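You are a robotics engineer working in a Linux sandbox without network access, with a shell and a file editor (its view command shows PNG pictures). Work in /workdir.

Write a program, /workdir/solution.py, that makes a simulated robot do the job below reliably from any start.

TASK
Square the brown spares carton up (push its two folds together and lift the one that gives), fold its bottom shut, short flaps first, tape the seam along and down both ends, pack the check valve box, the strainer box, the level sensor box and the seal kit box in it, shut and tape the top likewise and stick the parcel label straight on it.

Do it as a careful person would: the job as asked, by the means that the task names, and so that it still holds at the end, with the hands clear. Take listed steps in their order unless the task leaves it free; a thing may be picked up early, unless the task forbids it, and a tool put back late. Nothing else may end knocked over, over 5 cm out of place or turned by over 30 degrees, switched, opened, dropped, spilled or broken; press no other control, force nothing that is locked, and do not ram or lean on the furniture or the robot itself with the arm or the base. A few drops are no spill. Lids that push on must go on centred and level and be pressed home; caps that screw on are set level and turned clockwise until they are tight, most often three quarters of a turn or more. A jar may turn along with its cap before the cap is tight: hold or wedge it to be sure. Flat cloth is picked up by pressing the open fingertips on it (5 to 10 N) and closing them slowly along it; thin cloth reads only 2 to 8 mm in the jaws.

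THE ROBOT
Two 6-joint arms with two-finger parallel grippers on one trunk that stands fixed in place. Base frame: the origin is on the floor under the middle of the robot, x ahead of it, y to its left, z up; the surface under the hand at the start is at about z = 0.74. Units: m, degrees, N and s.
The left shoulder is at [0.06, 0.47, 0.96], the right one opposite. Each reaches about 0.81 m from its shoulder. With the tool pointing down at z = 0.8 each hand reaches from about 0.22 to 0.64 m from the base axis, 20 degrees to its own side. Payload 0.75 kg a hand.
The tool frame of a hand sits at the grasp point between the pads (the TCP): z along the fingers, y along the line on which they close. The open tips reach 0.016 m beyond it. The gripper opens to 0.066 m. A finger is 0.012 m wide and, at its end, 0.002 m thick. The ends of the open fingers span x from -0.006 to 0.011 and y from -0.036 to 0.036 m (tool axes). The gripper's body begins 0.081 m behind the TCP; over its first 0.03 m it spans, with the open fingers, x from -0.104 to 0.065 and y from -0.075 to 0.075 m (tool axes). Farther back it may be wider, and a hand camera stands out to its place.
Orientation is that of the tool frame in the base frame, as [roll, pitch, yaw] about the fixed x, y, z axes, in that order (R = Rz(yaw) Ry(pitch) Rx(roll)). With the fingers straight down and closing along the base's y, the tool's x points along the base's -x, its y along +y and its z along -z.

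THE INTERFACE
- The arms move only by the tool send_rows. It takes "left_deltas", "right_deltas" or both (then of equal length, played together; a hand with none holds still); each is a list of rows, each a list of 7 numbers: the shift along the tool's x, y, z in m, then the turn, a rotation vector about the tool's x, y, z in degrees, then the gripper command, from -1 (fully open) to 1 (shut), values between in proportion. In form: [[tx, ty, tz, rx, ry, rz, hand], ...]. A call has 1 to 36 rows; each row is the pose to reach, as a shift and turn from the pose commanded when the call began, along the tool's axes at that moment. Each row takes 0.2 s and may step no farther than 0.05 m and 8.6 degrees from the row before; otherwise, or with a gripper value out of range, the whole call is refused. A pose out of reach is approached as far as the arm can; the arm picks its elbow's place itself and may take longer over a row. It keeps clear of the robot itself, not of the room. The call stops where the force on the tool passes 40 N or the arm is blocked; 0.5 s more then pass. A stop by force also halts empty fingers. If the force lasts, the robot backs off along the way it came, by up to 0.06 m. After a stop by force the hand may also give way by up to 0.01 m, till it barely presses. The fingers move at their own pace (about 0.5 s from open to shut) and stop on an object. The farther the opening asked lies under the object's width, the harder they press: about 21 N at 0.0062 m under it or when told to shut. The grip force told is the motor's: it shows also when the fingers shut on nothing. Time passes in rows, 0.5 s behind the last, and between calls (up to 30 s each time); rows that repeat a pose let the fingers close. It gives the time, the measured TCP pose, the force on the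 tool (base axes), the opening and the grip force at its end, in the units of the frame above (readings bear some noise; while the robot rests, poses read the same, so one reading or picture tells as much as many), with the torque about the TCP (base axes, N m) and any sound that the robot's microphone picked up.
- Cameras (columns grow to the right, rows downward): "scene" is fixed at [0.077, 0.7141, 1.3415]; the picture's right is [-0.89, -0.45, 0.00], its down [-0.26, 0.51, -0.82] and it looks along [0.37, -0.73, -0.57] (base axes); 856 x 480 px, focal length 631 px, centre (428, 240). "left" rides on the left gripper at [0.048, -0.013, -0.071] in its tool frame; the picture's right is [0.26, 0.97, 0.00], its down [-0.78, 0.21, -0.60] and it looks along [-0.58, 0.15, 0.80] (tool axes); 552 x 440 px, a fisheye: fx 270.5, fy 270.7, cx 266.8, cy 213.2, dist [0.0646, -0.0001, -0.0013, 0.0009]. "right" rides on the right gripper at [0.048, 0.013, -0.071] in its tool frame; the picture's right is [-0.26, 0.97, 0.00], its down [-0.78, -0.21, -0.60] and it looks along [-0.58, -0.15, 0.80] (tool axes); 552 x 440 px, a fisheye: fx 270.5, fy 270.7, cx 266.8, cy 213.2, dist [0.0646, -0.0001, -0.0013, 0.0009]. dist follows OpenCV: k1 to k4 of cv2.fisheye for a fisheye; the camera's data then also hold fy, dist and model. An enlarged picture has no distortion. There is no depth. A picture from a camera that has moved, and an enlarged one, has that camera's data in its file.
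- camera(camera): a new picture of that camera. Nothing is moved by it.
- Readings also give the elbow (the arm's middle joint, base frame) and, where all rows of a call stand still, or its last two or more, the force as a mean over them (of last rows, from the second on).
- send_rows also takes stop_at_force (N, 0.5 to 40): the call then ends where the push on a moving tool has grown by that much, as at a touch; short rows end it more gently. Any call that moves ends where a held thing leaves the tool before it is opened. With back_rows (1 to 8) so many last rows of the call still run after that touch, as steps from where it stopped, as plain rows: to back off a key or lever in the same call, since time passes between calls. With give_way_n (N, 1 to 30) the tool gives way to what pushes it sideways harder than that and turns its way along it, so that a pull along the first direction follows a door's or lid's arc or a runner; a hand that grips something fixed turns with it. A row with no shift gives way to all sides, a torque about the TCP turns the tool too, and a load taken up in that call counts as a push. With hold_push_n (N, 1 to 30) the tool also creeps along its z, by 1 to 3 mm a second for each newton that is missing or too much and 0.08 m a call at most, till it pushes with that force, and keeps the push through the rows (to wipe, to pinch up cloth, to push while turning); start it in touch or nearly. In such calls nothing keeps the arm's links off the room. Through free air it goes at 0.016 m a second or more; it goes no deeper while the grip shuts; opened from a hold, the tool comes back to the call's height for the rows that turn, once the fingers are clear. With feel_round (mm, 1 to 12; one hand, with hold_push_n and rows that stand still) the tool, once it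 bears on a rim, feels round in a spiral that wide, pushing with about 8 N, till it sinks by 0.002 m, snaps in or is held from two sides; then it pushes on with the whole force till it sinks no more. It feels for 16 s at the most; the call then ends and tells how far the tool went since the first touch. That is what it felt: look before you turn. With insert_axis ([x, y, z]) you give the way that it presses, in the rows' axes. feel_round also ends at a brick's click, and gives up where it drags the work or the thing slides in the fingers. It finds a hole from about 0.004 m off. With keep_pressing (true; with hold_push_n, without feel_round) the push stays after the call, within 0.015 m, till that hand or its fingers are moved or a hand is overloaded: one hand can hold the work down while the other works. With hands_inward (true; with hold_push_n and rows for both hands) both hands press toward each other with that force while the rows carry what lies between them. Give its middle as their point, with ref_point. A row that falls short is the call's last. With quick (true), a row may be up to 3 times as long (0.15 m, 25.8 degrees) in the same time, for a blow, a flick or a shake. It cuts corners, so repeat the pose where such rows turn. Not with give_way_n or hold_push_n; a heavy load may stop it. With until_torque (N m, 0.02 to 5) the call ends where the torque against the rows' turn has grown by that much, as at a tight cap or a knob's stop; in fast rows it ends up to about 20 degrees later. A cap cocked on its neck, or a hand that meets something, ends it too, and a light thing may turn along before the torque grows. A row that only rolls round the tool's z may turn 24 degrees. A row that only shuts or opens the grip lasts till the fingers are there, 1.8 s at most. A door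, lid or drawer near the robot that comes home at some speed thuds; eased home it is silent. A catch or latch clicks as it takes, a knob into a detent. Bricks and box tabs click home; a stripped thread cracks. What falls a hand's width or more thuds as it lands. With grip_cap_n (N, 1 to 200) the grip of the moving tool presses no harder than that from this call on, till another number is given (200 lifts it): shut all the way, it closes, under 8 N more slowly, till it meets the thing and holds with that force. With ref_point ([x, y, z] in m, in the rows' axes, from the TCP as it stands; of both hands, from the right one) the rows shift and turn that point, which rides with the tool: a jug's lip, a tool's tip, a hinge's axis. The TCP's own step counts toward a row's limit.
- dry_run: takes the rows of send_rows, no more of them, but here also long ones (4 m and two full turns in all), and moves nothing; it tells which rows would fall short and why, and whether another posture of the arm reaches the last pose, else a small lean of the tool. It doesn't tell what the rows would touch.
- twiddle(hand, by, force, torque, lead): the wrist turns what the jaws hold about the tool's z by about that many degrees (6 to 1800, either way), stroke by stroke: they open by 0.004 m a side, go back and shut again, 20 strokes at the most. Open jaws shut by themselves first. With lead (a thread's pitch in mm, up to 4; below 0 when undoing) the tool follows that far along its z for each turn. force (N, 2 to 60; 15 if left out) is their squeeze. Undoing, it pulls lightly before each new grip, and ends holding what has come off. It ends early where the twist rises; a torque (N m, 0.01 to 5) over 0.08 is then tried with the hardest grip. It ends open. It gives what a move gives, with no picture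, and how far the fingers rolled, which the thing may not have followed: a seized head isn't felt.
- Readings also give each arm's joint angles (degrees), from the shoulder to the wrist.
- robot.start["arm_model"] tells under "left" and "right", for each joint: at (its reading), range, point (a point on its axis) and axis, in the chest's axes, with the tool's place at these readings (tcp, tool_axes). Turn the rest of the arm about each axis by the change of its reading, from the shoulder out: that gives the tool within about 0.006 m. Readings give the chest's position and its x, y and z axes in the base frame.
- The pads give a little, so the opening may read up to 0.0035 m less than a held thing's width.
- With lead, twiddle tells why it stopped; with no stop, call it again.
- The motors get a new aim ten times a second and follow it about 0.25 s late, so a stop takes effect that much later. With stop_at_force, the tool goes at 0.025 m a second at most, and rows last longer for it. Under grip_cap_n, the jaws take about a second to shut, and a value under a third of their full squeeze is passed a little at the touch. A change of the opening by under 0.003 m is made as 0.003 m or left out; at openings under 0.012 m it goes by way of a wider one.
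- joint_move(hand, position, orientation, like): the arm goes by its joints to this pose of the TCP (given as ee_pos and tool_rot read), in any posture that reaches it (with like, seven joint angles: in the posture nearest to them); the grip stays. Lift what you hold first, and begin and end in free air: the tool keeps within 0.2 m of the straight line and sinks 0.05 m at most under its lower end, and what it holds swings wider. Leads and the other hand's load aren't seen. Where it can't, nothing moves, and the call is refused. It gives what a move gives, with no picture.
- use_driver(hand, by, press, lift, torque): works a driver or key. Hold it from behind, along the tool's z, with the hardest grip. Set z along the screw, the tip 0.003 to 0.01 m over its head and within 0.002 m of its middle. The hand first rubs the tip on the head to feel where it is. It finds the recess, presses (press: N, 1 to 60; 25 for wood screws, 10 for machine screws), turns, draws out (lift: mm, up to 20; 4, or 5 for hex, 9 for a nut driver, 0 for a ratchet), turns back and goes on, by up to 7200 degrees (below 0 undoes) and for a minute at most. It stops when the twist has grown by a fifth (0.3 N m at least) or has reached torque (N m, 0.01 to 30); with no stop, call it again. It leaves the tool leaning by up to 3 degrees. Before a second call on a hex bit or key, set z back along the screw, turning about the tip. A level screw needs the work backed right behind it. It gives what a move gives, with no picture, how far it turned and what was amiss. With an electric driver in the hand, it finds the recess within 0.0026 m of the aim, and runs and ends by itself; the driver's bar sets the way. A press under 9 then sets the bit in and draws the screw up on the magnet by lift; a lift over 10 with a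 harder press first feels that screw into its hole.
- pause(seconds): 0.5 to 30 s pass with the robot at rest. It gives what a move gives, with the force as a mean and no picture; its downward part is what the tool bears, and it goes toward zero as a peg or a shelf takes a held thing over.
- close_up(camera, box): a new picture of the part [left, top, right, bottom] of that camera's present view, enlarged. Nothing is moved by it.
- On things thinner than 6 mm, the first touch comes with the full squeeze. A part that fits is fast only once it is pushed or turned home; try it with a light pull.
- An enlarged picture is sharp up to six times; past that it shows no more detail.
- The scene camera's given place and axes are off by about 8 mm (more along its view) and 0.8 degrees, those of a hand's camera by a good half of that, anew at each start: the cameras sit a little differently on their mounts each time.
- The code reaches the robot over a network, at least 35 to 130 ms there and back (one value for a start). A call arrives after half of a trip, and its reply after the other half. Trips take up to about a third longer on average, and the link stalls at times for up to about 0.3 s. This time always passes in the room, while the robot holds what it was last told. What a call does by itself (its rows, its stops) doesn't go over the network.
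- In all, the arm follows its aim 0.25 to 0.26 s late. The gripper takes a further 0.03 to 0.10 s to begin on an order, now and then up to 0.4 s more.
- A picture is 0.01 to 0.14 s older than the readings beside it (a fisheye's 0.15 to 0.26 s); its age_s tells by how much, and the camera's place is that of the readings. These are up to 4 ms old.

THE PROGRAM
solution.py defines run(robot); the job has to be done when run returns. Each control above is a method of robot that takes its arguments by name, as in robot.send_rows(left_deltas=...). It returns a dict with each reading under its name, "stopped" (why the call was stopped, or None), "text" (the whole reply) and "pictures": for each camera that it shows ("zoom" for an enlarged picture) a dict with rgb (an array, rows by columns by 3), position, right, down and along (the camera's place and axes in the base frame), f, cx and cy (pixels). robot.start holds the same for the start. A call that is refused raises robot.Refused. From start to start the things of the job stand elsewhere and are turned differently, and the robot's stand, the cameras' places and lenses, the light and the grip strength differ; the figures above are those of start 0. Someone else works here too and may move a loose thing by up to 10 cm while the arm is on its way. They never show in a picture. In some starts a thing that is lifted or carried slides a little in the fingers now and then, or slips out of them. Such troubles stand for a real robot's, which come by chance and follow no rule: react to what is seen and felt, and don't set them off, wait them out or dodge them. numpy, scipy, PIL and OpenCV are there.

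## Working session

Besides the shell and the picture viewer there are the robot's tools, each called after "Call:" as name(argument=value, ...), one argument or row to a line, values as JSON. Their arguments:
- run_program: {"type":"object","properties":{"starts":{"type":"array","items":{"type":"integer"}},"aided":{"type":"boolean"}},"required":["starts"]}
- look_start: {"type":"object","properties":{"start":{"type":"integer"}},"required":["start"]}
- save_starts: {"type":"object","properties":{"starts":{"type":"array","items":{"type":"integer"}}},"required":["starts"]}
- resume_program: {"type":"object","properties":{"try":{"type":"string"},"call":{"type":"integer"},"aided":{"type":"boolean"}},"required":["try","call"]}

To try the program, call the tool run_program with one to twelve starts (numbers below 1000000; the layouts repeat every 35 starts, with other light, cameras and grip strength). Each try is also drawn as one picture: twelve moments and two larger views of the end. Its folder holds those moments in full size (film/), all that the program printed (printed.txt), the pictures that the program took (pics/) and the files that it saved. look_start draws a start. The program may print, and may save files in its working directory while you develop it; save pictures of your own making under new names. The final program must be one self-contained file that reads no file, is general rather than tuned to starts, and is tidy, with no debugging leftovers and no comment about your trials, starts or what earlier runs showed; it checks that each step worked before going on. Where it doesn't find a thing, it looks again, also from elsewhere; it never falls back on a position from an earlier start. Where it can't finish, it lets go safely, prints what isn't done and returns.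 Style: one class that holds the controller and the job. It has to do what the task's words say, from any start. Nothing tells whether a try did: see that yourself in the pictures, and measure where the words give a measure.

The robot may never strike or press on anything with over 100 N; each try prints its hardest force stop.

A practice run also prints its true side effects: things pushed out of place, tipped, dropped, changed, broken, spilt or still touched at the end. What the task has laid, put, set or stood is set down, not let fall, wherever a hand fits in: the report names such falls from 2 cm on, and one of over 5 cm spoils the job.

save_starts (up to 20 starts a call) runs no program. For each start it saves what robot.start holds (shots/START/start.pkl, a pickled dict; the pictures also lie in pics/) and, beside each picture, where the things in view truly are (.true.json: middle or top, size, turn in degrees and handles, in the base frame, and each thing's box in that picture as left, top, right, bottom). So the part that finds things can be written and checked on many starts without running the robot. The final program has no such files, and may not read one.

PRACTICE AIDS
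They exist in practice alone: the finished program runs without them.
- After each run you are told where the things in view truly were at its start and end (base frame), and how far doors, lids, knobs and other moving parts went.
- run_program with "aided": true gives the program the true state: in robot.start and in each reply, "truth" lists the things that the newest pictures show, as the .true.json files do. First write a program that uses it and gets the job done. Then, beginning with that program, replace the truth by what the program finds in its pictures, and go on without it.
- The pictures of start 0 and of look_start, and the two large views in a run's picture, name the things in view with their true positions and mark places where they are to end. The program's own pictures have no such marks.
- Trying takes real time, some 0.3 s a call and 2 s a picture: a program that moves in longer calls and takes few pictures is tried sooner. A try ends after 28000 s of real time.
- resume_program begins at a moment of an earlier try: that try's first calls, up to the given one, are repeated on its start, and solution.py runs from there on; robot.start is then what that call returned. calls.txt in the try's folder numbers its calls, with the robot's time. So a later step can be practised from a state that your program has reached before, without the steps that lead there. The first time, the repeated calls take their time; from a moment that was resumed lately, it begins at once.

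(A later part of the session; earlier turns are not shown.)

```bash
cd /workdir && wc -l src/*.py dev/*.py && cat mk
```

```text
   303 src/00_geom.py
   285 src/10_vision.py
   281 src/20_motion.py
    66 src/30_look.py
    65 src/45_plan.py
   178 src/50_carton.py
   116 src/55_boxes.py
   103 src/60_tape.py
    50 src/65_label.py
     6 dev/an.py
    12 dev/an_base.py
    51 dev/an_cal.py
    61 dev/an_cal2.py
    22 dev/an_t4.py
     7 dev/an_t5.py
    24 dev/an_tape.py
    28 dev/an_tape2.py
    25 dev/an_tape3.py
   173 dev/base.py
    47 dev/c1.py
     2 dev/consts.py
    95 dev/devtail.py
    26 dev/e1.py
    19 dev/e2.py
    35 dev/e3.py
    28 dev/e4.py
    27 dev/e5.py
    12 dev/lay.py
    49 dev/mock.py
    22 dev/plot_lay.py
    13 dev/plot_top.py
     9 dev/t1.py
    20 dev/t2.py
    33 dev/t3.py
    57 dev/truthful.py
    36 dev/v0.py
    28 dev/x1.py
    63 dev/x10.py
    68 dev/x11.py
    66 dev/x12.py
    81 dev/x13.py
    91 dev/x14.py
    15 dev/x2.py
    58 dev/x3.py
    47 dev/x4.py
    80 dev/x5.py
    43 dev/x6.py
    46 dev/x7.py
    34 dev/x8.py
   105 dev/x9.py
    25 dev/y1.py
    15 dev/y2.py
  3251 total
#!/usr/bin/env python3
# ./mk dev/exp.py [run state]  -> dev solution.py ;  ./mk final -> clean solution.py
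import sys,glob,pickle,base64,zlib,os
os.chdir('/workdir')
src=''.join(open(f).read() for f in sorted(glob.glob('src/*.py')) if sys.argv[1]=='final' or '99_' not in f)
if sys.argv[1]!='final':
    st=''
    if len(sys.argv)>2:
        raw=open(f'runs/{sys.argv[2]}/state_{sys.argv[3]}.pkl','rb').read(); st=base64.b64encode(zlib.compress(raw)).decode(); print('resume call',pickle.loads(raw)['n'])
    src+=open('dev/devtail.py').read()+open('dev/consts.py').read()+open('dev/truthful.py').read()+f'STATE={st!r}\nFROM={(sys.argv[3] if st else None)!r}\n'+open(sys.argv[1]).read()
compile(src,'solution.py','exec'); open('solution.py','w').write(src)
```

```bash
cd /workdir && cat src/00_geom.py src/20_motion.py
```

```text
"""Erects, tapes, packs and labels a carton with two soft arms."""
from functools import lru_cache

import cv2
import numpy as np
from scipy.ndimage import gaussian_filter1d
from scipy.spatial.distance import cdist
from scipy.spatial.transform import Rotation

TABLE = 0.74
PLATE = 0.84
UP = np.array([0.0, 0.0, 1.0])
SIDE = {"left": 1, "right": -1}
SHOULDER = {hand: np.array([0.06, 0.47 * s, 0.96]) for hand, s in SIDE.items()}
OWN_END = {"left": 0, "right": 180}
OTHER = {"left": "right", "right": "left"}
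LOW = np.array([-125.0, -104, 2, -175, -105, -175])
HIGH = np.array([135.0, 70, 153, 175, 126, 175])
GIVE = np.array([0.6, 0.21, 0.25, 0.6, 0.5, 0.6])
JAW = 0.066
TIP = 0.016

# What calibration finds for an arm, and how far off that may be: joint offsets (degrees), the joints' flex
# under weight (degrees per N m), and the camera's shift (mm) and turn (degrees) on its mount.
ERRORS = np.array([0, 0, 0, 0, 0, 0, 0, 0.03, 0, 0.1, 0.2, 0, 0, 0, 0, 0, 0, 0])
LEEWAY = np.array([1.2, 0.8, 0.8, 2.5, 2, 2.5, 0.01, 0.08, 0.1, 0.3, 0.4, 0.1, 3, 3, 5, 0.5, 0.5, 0.5])

# The carton. Its frame lies on the table under its middle, x along the seam toward the left hand.
LONG, WIDE, WALL, FLAP = 0.22, 0.15, 0.096, 0.075
END = 0.113
SHUT = {"bottom": 0.174, "top": 0.1}

# The tape gun as it lies: x along the handle toward the roller, z up.
ROLLER, ROLLER_RADIUS = np.array([0.1415, -0.0505, 0]), 0.012
GUN_HEIGHT, GUN_MASS = 0.029, 0.45
GUN_OUTLINE = np.array([(x, y, z) for z in (-0.027, 0.025) for x, y in (
    (-0.154, -0.017), (-0.016, 0.01), (0, 0.047), (0.037, 0.063), (0.09, 0.03), (0.154, -0.05), (0.135, -0.063))])

# The boxes in packing order, and where each goes in the carton.
BOXES = {"check valve": (0.07, 0.045, 0.035), "strainer": (0.06, 0.04, 0.04),
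         "level sensor": (0.08, 0.04, 0.03), "seal kit": (0.055, 0.045, 0.028)}
SLOTS = {"check valve": (0.016, -0.029), "strainer": (0.022, 0.031),
         "level sensor": (-0.055, 0.032), "seal kit": (-0.06, -0.03)}
LABEL, LABEL_HEIGHT = (0.076, 0.114), 0.075


class Trouble(Exception):
    """A step could not be done."""


# ---------------------------------------------------------------- geometry

def vec(*values):
    return np.array(values, float)


def unit(v):
    v = np.asarray(v, float)
    return v / np.linalg.norm(v, axis=-1, keepdims=True)


def sin(degrees):
    return np.sin(np.radians(degrees))


def cos(degrees):
    return np.cos(np.radians(degrees))


def heading(v):
    return np.degrees(np.arctan2(v[1], v[0]))


def wrap(degrees, period=360):
    return (degrees + period / 2) % period - period / 2


def rx(degrees):
    c, s = cos(degrees), sin(degrees)
    return np.array([[1, 0, 0], [0, c, -s], [0, s, c]])


def ry(degrees):
    c, s = cos(degrees), sin(degrees)
    return np.array([[c, 0, s], [0, 1, 0], [-s, 0, c]])


def rz(degrees):
    c, s = cos(degrees), sin(degrees)
    return np.array([[c, -s, 0], [s, c, 0], [0, 0, 1]])


def turn(rotvec):
    return cv2.Rodrigues(np.radians(np.asarray(rotvec, float)))[0]


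def turn_of(matrix):
    return Rotation.from_matrix(matrix[:3, :3]).as_rotvec(degrees=True)


def pose(position=(0, 0, 0), matrix=None):
    frame = np.eye(4)
    frame[:3, 3] = position
    if matrix is not None:
        frame[:3, :3] = matrix
    return frame


def inv(frame):
    return pose(-frame[:3, :3].T @ frame[:3, 3], frame[:3, :3].T)


def carry(frame, points):
    return np.asarray(points, float) @ frame[:3, :3].T + frame[:3, 3]


def shifted(frame, by):
    return pose(frame[:3, 3] + np.asarray(by, float), frame[:3, :3])


def blend(a, b, share):
    return pose(a[:3, 3] + (b[:3, 3] - a[:3, 3]) * share,
                a[:3, :3] @ turn(turn_of(inv(a) @ b) * share))


def aim(z, x=None, y=None):
    """Axes with the given z, and with x or y as near to the given one as can be."""
    z = unit(z)
    x = unit(np.cross(y, z)) if x is None else unit(x - z * (np.asarray(x) @ z))
    return np.column_stack([x, np.cross(z, x), z])


def tool_at(place, matrix, point=(0, 0, 0)):
    """The tool pose that brings a point of the tool to a place."""
    return pose(np.asarray(place, float) - matrix @ np.asarray(point, float), matrix)


def on_table(x, y, yaw, height=0.0):
    return pose((x, y, TABLE + height), rz(yaw))


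def yaw_of(frame):
    return heading(frame[:3, 0])


def block(frame, low, high):
    """An obstacle that spans from low to high in a frame."""
    low, high = np.asarray(low, float), np.asarray(high, float)
    return inv(frame @ pose((low + high) / 2)), (high - low) / 2


def distances(blocks, points):
    """How far each point lies outside each block (below 0: inside)."""
    frames, halves = np.array([b[0] for b in blocks]), np.array([b[1] for b in blocks])
    out = np.abs(points @ frames[:, :3, :3].transpose(0, 2, 1) + frames[:, None, :3, 3]) - halves[:, None]
    return np.linalg.norm(np.maximum(out, 0), axis=2) + np.minimum(out.max(2), 0)


def outline(first, last, half, z=0.02):
    """Points round a rectangle that runs from first to last along x."""
    xs, ys = [np.linspace(a, b, 2 + int((b - a) / 0.025)) for a, b in ((first, last), (-half, half))]
    return np.array([(x, y, z) for x in xs for y in (-half, half)] + [(x, y, z) for x in (first, last) for y in ys])


def leaning(tilt, toward, camera="across"):
    """Tool axes that point down and lean back toward a heading, with the hand's camera across, under or over."""
    back = vec(cos(toward), sin(toward), 0)
    front = {"across": np.cross(UP, back), "under": back - UP, "over": UP - back}[camera]
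    return aim(-back * sin(tilt) - UP * cos(tilt), front)


def spread(ways, step, twist):
    """Closely spaced poses along ways of equal length, the same number for each."""
    poses = [[] for _ in ways]
    for leg in range(len(ways[0]) - 1):
        moves = [inv(way[leg]) @ way[leg + 1] for way in ways]
        count = max(max(np.linalg.norm(m[:3, 3]) / step, np.linalg.norm(turn_of(m)) / twist) for m in moves)
        count = max(1, int(np.ceil(count - 1e-6)))
        for way, some in zip(ways, poses):
            some += [blend(way[leg], way[leg + 1], (i + 1) / count) for i in range(count)]
    return poses


def nudge(values):
    """A small pose from a shift in mm and a turn in degrees."""
    return pose(np.asarray(values[:3]) / 1000, turn(values[3:6]))


ROLLS = (pose(), pose(matrix=rz(180)))


# -------------------------------------------------------------- kinematics

def links(hand, q):
    """Tool pose, joint axes and joint places at the joint angles q."""
    s = SIDE[hand]
    waist = rz(-s * q[0])
    upper = waist @ ry(q[1])
    fore = upper @ ry(q[2])
    rolled = fore @ rz(-s * q[3])
    bent = rolled @ ry(q[4])
    shoulder = SHOULDER[hand]
    elbow = shoulder + upper @ vec(0.06, 0, 0.3)
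    wrist = elbow + 0.3 * fore[:, 2]
    tool = pose(wrist + 0.2 * bent[:, 2], bent @ rz(-s * q[5]))
    axes = [-s * UP, waist[:, 1], waist[:, 1], -s * fore[:, 2], rolled[:, 1], -s * bent[:, 2]]
    return tool, np.array(axes), np.array([shoulder, shoulder, elbow, wrist, wrist, wrist])


def forward(hand, q):
    return links(hand, q)[0]


def stretch(hand, tool):
    """How far the wrist is from the shoulder."""
    return np.linalg.norm(tool[:3, 3] - 0.2 * tool[:3, 2] - SHOULDER[hand])


def inverse(hand, tool, near=None, margin=3.0):
    """Joint angles for a tool pose (the wrist posture nearest to near), or None."""
    s = SIDE[hand]
    w = tool[:3, 3] - 0.2 * tool[:3, 2] - SHOULDER[hand]
    out, far, upper = np.hypot(w[0], w[1]), np.linalg.norm(w), np.hypot(0.06, 0.3)
    if not 0.1 < far < 0.602:
        return None
    lean = np.degrees(np.arctan2(out, w[2]) - np.arccos((far ** 2 + upper ** 2 - 0.09) / (2 * far * upper)))
    q1, q2 = -s * heading(w), lean - heading((0.3, 0.06))
    q3 = heading((w[2] - upper * cos(lean), out - upper * sin(lean))) % 360 - q2
    m = (rz(-s * q1) @ ry(q2 + q3)).T @ tool[:3, :3]
    q4, q6 = -s * heading(m[:2, 2]), -s * heading((-m[2, 0], m[2, 1]))
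    q5 = np.degrees(np.arccos(np.clip(m[2, 2], -1, 1)))
    both = [vec(q1, q2, q3, wrap(q4), q5, wrap(q6)), vec(q1, q2, q3, wrap(q4 + 180), -q5, wrap(q6 + 180))]
    if near is None:
        q = min(both, key=lambda q: abs(q[3]))
    else:
        q = min(both, key=lambda q: np.abs(q - near)[3:5].sum())
    return q if (q > LOW + margin).all() and (q < HIGH - margin).all() else None


def trace(hand, q, poses):
    """The joint path from q through closely spaced poses, or None."""
    path = [q]
    for tool in poses:
        path.append(inverse(hand, tool, path[-1], 1.5))
        if path[-1] is None or np.abs(path[-1] - path[-2]).max() > 60:
            return None
    return path[1:]


def postures(hand, way):
    """The joint paths along a way, one for each wrist posture that can follow it."""
    q = inverse(hand, way[0], None, -360)
    if q is None:
        return []
    poses = way[:1] + spread([way], 0.03, 10)[0]
    paths = [trace(hand, first, poses) for first in (q, vec(*q[:3], wrap(q[3] + 180), -q[4], wrap(q[5] + 180)))]
    return [np.array(path) for path in paths if path]


def strain(path):
    """How near a joint path comes to limits, to a straight elbow or to a straight wrist (0: not near)."""
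    limit = np.minimum(path - LOW, HIGH - path).min()
    return (max(0, 12 - limit) / 6) ** 2 + (max(0, 60 - path[:, 2].min()) / 12) ** 2 + (
        max(0, 20 - np.abs(path[:, 4]).min()) / 10) ** 2


def weight_torques(hand, q, load=None):
    """Torque of the arm's own weight, and of a load (mass, place in the tool), on each joint."""
    tool, axes, places = links(hand, q)
    shoulder, elbow, wrist = places[1:4]
    masses = [(1, 0.80, shoulder + 0.65 * (elbow - shoulder)), (2, 0.32, elbow + 0.35 * (wrist - elbow)),
              (3, 0.41, elbow + 0.85 * (wrist - elbow)), (4, 0.12, carry(tool, (0, 0, -0.15))),
              (5, 0.55, carry(tool, (-0.015, 0, -0.1)))]
    if load is not None:
        masses.append((5, load[0], carry(tool, load[1])))
    torques = np.zeros(6)
    for last, mass, place in masses:
        lever = place - places[:last + 1]
        torques[:last + 1] += 9.81 * mass * (axes[:last + 1, 1] * lever[:, 0] - axes[:last + 1, 0] * lever[:, 1])
    return torques


def push_torques(hand, q, force, point=(0, 0, 0)):
    """The joint torques with which a point of the tool exerts a force."""
    tool, axes, places = links(hand, q)
    return (axes * np.cross(carry(tool, point) - places, force)).sum(1)


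@lru_cache(maxsize=None)
def hand_points(opening=JAW):
    """Outermost points of the gripper in the tool frame."""
    points = []
    for s in (-1, 1):
        points += [(x, s * (opening / 2 + 0.002), 0.016) for x in (-0.006, 0.008)]
        points += [(x, s * (opening / 2 + y), -0.058) for x in (-0.031, 0.028) for y in (0.006, 0.028)]
        points += [(x, s * (opening / 2 + y), -0.02) for x in (-0.018, 0.018) for y in (0.003, 0.014)]
        points += [(x, s * 0.075, z) for x in (-0.025, 0.025) for z in (-0.078, -0.105)]
        points += [(x, s * 0.025, z) for x in (0.04, 0.065) for z in (-0.07, -0.095)]
        points += [(x, s * 0.022, z) for x in (-0.115, -0.06) for z in (-0.088, -0.135)]
        points += [(x, s * 0.035, z) for x in (-0.035, 0.035) for z in (-0.15, -0.22)]
    return np.array(points)


# --------------------------------------------------------------- the robot

class CartonPacker:
    """The controller of both arms, and the job."""

    def __init__(self, robot):
        self.robot = robot
        self.reading = robot.start
        self.heard = []
        self.errors = {hand: ERRORS.copy() for hand in SIDE}
        self.mount = {hand: inv(self.read_pose(hand)) @ camera_pose(robot.start["pictures"][hand]) for hand in SIDE}
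        self.table_tint = {}
        self.load = {hand: None for hand in SIDE}
        self.cargo = {hand: np.zeros((0, 3)) for hand in SIDE}
        self.gap = {hand: JAW for hand in SIDE}
        self.push = {hand: np.zeros(3) for hand in SIDE}
        self.tip = {hand: np.zeros(3) for hand in SIDE}
        self.command = {hand: self.read_pose(hand) for hand in SIDE}
        self.goal = {hand: self.joints(hand) for hand in SIDE}
        self.drag = {hand: np.zeros(6) for hand in SIDE}
        self.trim = {hand: np.zeros(6) for hand in SIDE}
        self.adrift = {hand: True for hand in SIDE}
        self.blocks = {"table": block(pose(), (0, -2, 0), (2, 2, TABLE)),
                       "stand": block(pose(), (-1, -0.7, 0), (0.18, 0.7, PLATE))}
        self.things = {}

    # ---- readings

    def call(self, name, **arguments):
        reply = getattr(self.robot, name)(**arguments)
        self.reading = {**self.reading, **reply}
        self.heard += str(reply.get("heard", "")).replace(",", " ").split()
        return reply

    def read_pose(self, hand):
        axes = Rotation.from_euler("xyz", self.reading[hand + "_tool_rot"], degrees=True)
        return pose(self.reading[hand + "_ee_pos"], axes.as_matrix())

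    def read_joints(self, hand):
        return np.delete(np.array(self.reading[hand + "_joint angles"], float), 2)

    def joint_error(self, hand, q):
        return self.errors[hand][:6] + self.errors[hand][6:12] * weight_torques(hand, q, self.load[hand])

    def joints(self, hand):
        """The true joint angles, as far as the calibration knows them."""
        q = self.read_joints(hand)
        return q + self.joint_error(hand, q)

    def where(self, hand):
        return forward(hand, self.joints(hand))

    def aimed(self, hand):
        return forward(hand, self.goal[hand])

    def opening(self, hand):
        return self.reading[hand + "_opening"]

    # ---- motion

    def command_for(self, hand, q, drag, push=(0, 0, 0)):
        """The pose to ask for, so that the joints come to rest at q despite sag, friction and a push."""
        torques = weight_torques(hand, q, self.load[hand])
        sag = vec(0, 0.21, 0.08, 0.6, 0.25, 0) * torques
        friction = vec(0.13, 0.5 + 0.06 * torques[1], 0.25, 0.1, 0.15, 0.15)
        asked = q - self.joint_error(hand, q) - sag + friction * drag + self.trim[hand]
        asked += GIVE * push_torques(hand, q, push, self.tip[hand])
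        asked[2] = max(asked[2], 19)
        return forward(hand, asked)

    def anchor(self, hand):
        """Makes the commanded pose known again, in free air."""
        q, self.trim[hand], self.drag[hand] = self.joints(hand), np.zeros(6), np.zeros(6)
        target = self.command_for(hand, q, 0)
        angles = Rotation.from_matrix(target[:3, :3]).as_euler("xyz", degrees=True)
        try:
            reply = self.call("joint_move", hand=hand, position=target[:3, 3].tolist(), orientation=angles.tolist(),
                              like=np.insert(q, 2, 0).tolist())
        except self.robot.Refused:
            return
        self.command[hand], self.goal[hand], self.adrift[hand] = target, q, bool(reply["stopped"])

    def follow(self, paths, gaps=None, pushes=None, rest=0):
        """Plays joint paths of one or both arms together.

        gaps are the jaws' openings: one value, or a list spread over the path.
        pushes are forces to exert; they build up along the path and then stay.
        """
        moving = max(len(path) for path in paths.values())
        steps = [{} for _ in range(moving + rest)]
        for hand, path in paths.items():
            q, drag = self.goal[hand], self.drag[hand]
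            gap = np.atleast_1d((gaps or {}).get(hand, self.gap[hand]))
            push = np.asarray((pushes or {}).get(hand, self.push[hand]), float)
            for i, step in enumerate(steps):
                goal, share = path[min(i, len(path) - 1)], min((i + 1) / moving, 1)
                drag = np.clip(drag + (goal - q) / 0.4, -1, 1)
                force = self.push[hand] + (push - self.push[hand]) * share
                step[hand] = (self.command_for(hand, goal, drag, force), goal, drag, force,
                              np.interp(share, np.linspace(0, 1, len(gap)), gap))
                q = goal
        stops = 0
        while steps:
            steps = self.bridged(steps)
            stopped = self.send(steps[:36])
            if not stopped:
                steps = steps[36:]
                continue
            stops += 1
            if stops > 1 or "force" not in stopped:
                raise Trouble(stopped)
            misses = [sum(np.abs(step[hand][1] - self.goal[hand]).sum() for hand in step) for step in steps[:36]]
            steps = steps[int(np.argmin(misses)):]

    def bridged(self, steps):
        """The steps, with more of them wherever one would be too long for a row."""
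        hands, out = list(steps[0]), []
        last = {hand: self.command[hand] for hand in hands}
        for step in steps:
            between = spread([[last[hand], step[hand][0]] for hand in hands], 0.045, 8.2)
            out += [{hand: (poses[i], *step[hand][1:]) for hand, poses in zip(hands, between)}
                    for i in range(len(between[0]))]
            last = {hand: step[hand][0] for hand in hands}
        return out

    def send(self, steps):
        """Sends one call of rows and tells why it stopped, if it did."""
        rows = {}
        for hand in steps[0]:
            moves = [(inv(self.command[hand]) @ step[hand][0], 1 - 2 * step[hand][4] / JAW) for step in steps]
            rows[hand + "_deltas"] = [[*map(float, (*move[:3, 3], *turn_of(move), np.clip(grip, -1, 1)))]
                                      for move, grip in moves]
        stopped = self.call("send_rows", **rows)["stopped"]
        for hand, step in steps[-1].items():
            self.command[hand], self.goal[hand], self.drag[hand], self.push[hand], self.gap[hand] = step
        for hand in SIDE:
            if stopped and (hand in steps[0] or hand in stopped):
                self.command[hand], self.goal[hand] = self.read_pose(hand), self.joints(hand)
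                self.adrift[hand], self.push[hand] = True, np.zeros(3)
        return stopped

    def glide(self, left=None, right=None, step=0.02, twist=6.0, rest=1, **options):
        """Moves the tools along straight lines through the given poses."""
        ways = {hand: way if isinstance(way, list) else [way]
                for hand, way in (("left", left), ("right", right)) if way is not None}
        legs = max(len(way) for way in ways.values())
        ways = {hand: [self.aimed(hand)] + (way + [way[-1]] * legs)[:legs] for hand, way in ways.items()}
        paths = {}
        for hand, poses in zip(ways, spread(list(ways.values()), step, twist)):
            paths[hand] = trace(hand, self.goal[hand], poses)
            if paths[hand] is None:
                raise Trouble(f"the {hand} hand cannot reach {poses[-1][:3, 3].round(3)}")
        self.follow(paths, rest=rest, **options)

    def settle(self, *hands, within=0.002, rounds=3):
        """Trims the command till the tools stand where they are aimed."""
        for _ in range(rounds):
            off = [hand for hand in hands
                   if np.linalg.norm(self.where(hand)[:3, 3] - self.aimed(hand)[:3, 3]) > within]
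            if not off:
                break
            for hand in off:
                self.trim[hand] = np.clip(self.trim[hand] + 0.8 * (self.goal[hand] - self.joints(hand)), -1.5, 1.5)
            self.follow({hand: [self.goal[hand]] for hand in off}, rest=1)

    def jaws(self, left=None, right=None):
        gaps = {hand: gap for hand, gap in (("left", left), ("right", right)) if gap is not None}
        self.follow({hand: [self.goal[hand]] for hand in gaps}, gaps, rest=3)

    def press(self, hand, force):
        """Builds up a force, or lets it go, where the tool stands."""
        self.follow({hand: [self.goal[hand]] * 3}, pushes={hand: force}, rest=1)

    # ---- free travel

    def body(self, hand, q, gap=JAW):
        """Points of the hand, of what it holds and of the forearm, and the thickness round each."""
        tool, _, places = links(hand, q)
        points = np.vstack([carry(tool, np.vstack([hand_points(gap), self.cargo[hand]])),
                            np.linspace(places[2], places[3], 7)])
        return points, 0.04 * (np.arange(len(points)) >= len(points) - 7)

    def room(self, hand, q, without=(), gap=JAW):
        """The free space between an arm and each obstacle, the other arm last."""
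        points, thick = self.body(hand, q, gap)
        blocks = [value for name, value in self.blocks.items() if name not in without]
        space = (distances(blocks, points) - thick).min(1)
        if "arm" in without:
            return space
        other = "left" if hand == "right" else "right"
        others, thicker = self.body(other, self.goal[other])
        return np.append(space, (cdist(points, others) - thick[:, None] - thicker).min() - 0.02)

    def route(self, hand, goal):
        """Joint waypoints to the goal that keep clear of all obstacles."""
        start, lever = self.goal[hand], vec(10, 10, 8, 4, 4, 3) / 1000
        need = np.minimum(0.03, np.minimum(self.room(hand, start), self.room(hand, goal)) - 0.003)
        known = {}

        def free(a, b):
            key = (*a, *b)
            if key not in known:
                shares = np.linspace(0, 1, 3 + int(np.abs(b - a) @ lever / 0.04))[1:]
                shares = shares[np.argsort(np.abs(shares - 0.5))]
                known[key] = all((self.room(hand, a + (b - a) * share) >= need).all() for share in shares)
            return known[key]

        def exits(q):
            tool = forward(hand, q)
            moves = [UP * 0.06, UP * 0.13, UP * 0.22, -tool[:3, 2] * 0.06, UP * 0.07 - tool[:3, 2] * 0.1]
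            found = [inverse(hand, shifted(tool, move), q) for move in moves]
            found += [q - vec(0, more, 0, 0, 0, 0) for more in (15, 30, 50)]
            return [q] + [p for p in found if p is not None and abs(p[3] - q[3]) < 60 and p[1] > -70]

        ways = [[start, a, b, goal] for a in exits(start) for b in exits(goal)]
        ways.sort(key=lambda way: (np.abs(np.diff(way, axis=0)) @ lever).sum())
        chance = np.random.default_rng(0)
        for way in [ways[i] for i in chance.integers(len(ways), size=400)]:
            middle = (way[1] + way[2]) / 2 + chance.normal(size=6) * (20, 15, 20, 15, 25, 15) - (0, 20, 0, 0, 0, 0)
            ways.append(way[:2] + [np.clip(middle, LOW + (10, 35, 45, 10, 10, 10), HIGH - 20)] + way[2:])
        for way in ways:
            legs = [(a, b) for a, b in zip(way, way[1:]) if a is not b]
            if all(free(a, b) for a, b in legs):
                return [b for _, b in legs]
        raise Trouble(f"the {hand} arm finds no free way")

    def travel(self, hand, goal, gap=None):
        """Moves an arm through free air to joint angles."""
        if self.adrift[hand]:
            self.anchor(hand)
        self.trim[hand], path = np.zeros(6), [self.goal[hand]]
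        for end in self.route(hand, goal):
            probes = [forward(hand, q) for q in np.linspace(path[-1], end, 13)]
            moves = [inv(a) @ b for a, b in zip(probes, probes[1:])]
            count = 12 * max(max(np.linalg.norm(m[:3, 3]) / 0.035, np.linalg.norm(turn_of(m)) / 7) for m in moves)
            count = int(np.ceil(max(count, np.abs(end - path[-1]).max() / 10, 1)))
            path += list(np.linspace(path[-1], end, count + 1)[1:])
        self.follow({hand: path[1:]}, None if gap is None else {hand: gap}, {hand: np.zeros(3)}, rest=1)

    def effort(self, hand, path, without, gap=JAW):
        """How awkward a joint path is: near limits, or near things that are not being worked on."""
        blocks = [value for name, value in self.blocks.items() if name not in without]
        bodies = [self.body(hand, q, gap) for q in path[::-3]]
        return strain(path) + max(np.maximum(0.012 + thick - distances(blocks, points), 0).sum()
                                  for points, thick in bodies) / 0.01

    def easiest(self, hand, ways, costs=None, without=("carton",), gap=JAW):
        """The cost and number of the easiest way, and the joint angles to begin it with."""
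        costs = costs or [0] * len(ways)
        options = [(self.effort(hand, path, without, gap) + np.abs(path[0] - self.goal[hand]).sum() / 400 + costs[i],
                    i, path[0]) for i, way in enumerate(ways) for path in postures(hand, way)]
        return min(options, key=lambda option: option[0], default=(np.inf, None, None))

    def approach(self, hand, *ways, gap=None, **options):
        """Goes to the start of the easiest way, in a posture that can follow it. Tells which way that is."""
        _, which, first = self.easiest(hand, ways, gap=self.gap[hand] if gap is None else gap, **options)
        if first is None:
            raise Trouble(f"the {hand} hand cannot work at {ways[0][-1][:3, 3].round(3)}")
        self.travel(hand, first, gap)
        return which

    def line_up(self, tool, stations, gaps, styles=({},)):
        """Brings hands to the first station of a move, each in the style and roll that suit it best.

        tool(hand, *station, **style) gives a pose; the result is that function with the choices made.
        """
        options, chosen = [(style, roll) for style in styles for roll in ROLLS], {}
        for hand, gap in gaps.items():
            ways = [[tool(hand, *station, **style) @ roll for station in stations] for style, roll in options]
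            chosen[hand] = options[self.approach(hand, *ways, gap=gap)]
        return lambda hand, *station: tool(hand, *station, **chosen[hand][0]) @ chosen[hand][1]

    def both(self, tool, stations, **options):
        self.glide(*[[tool(hand, *station) for station in stations] for hand in SIDE], **options)

    def back_off(self, hand, by):
        self.glide(**{hand: shifted(self.aimed(hand), by)}, step=0.012, pushes={hand: np.zeros(3)})

    def park(self, hand):
        self.travel(hand, vec(-5, -25, 95, 0, 90, 0))
```

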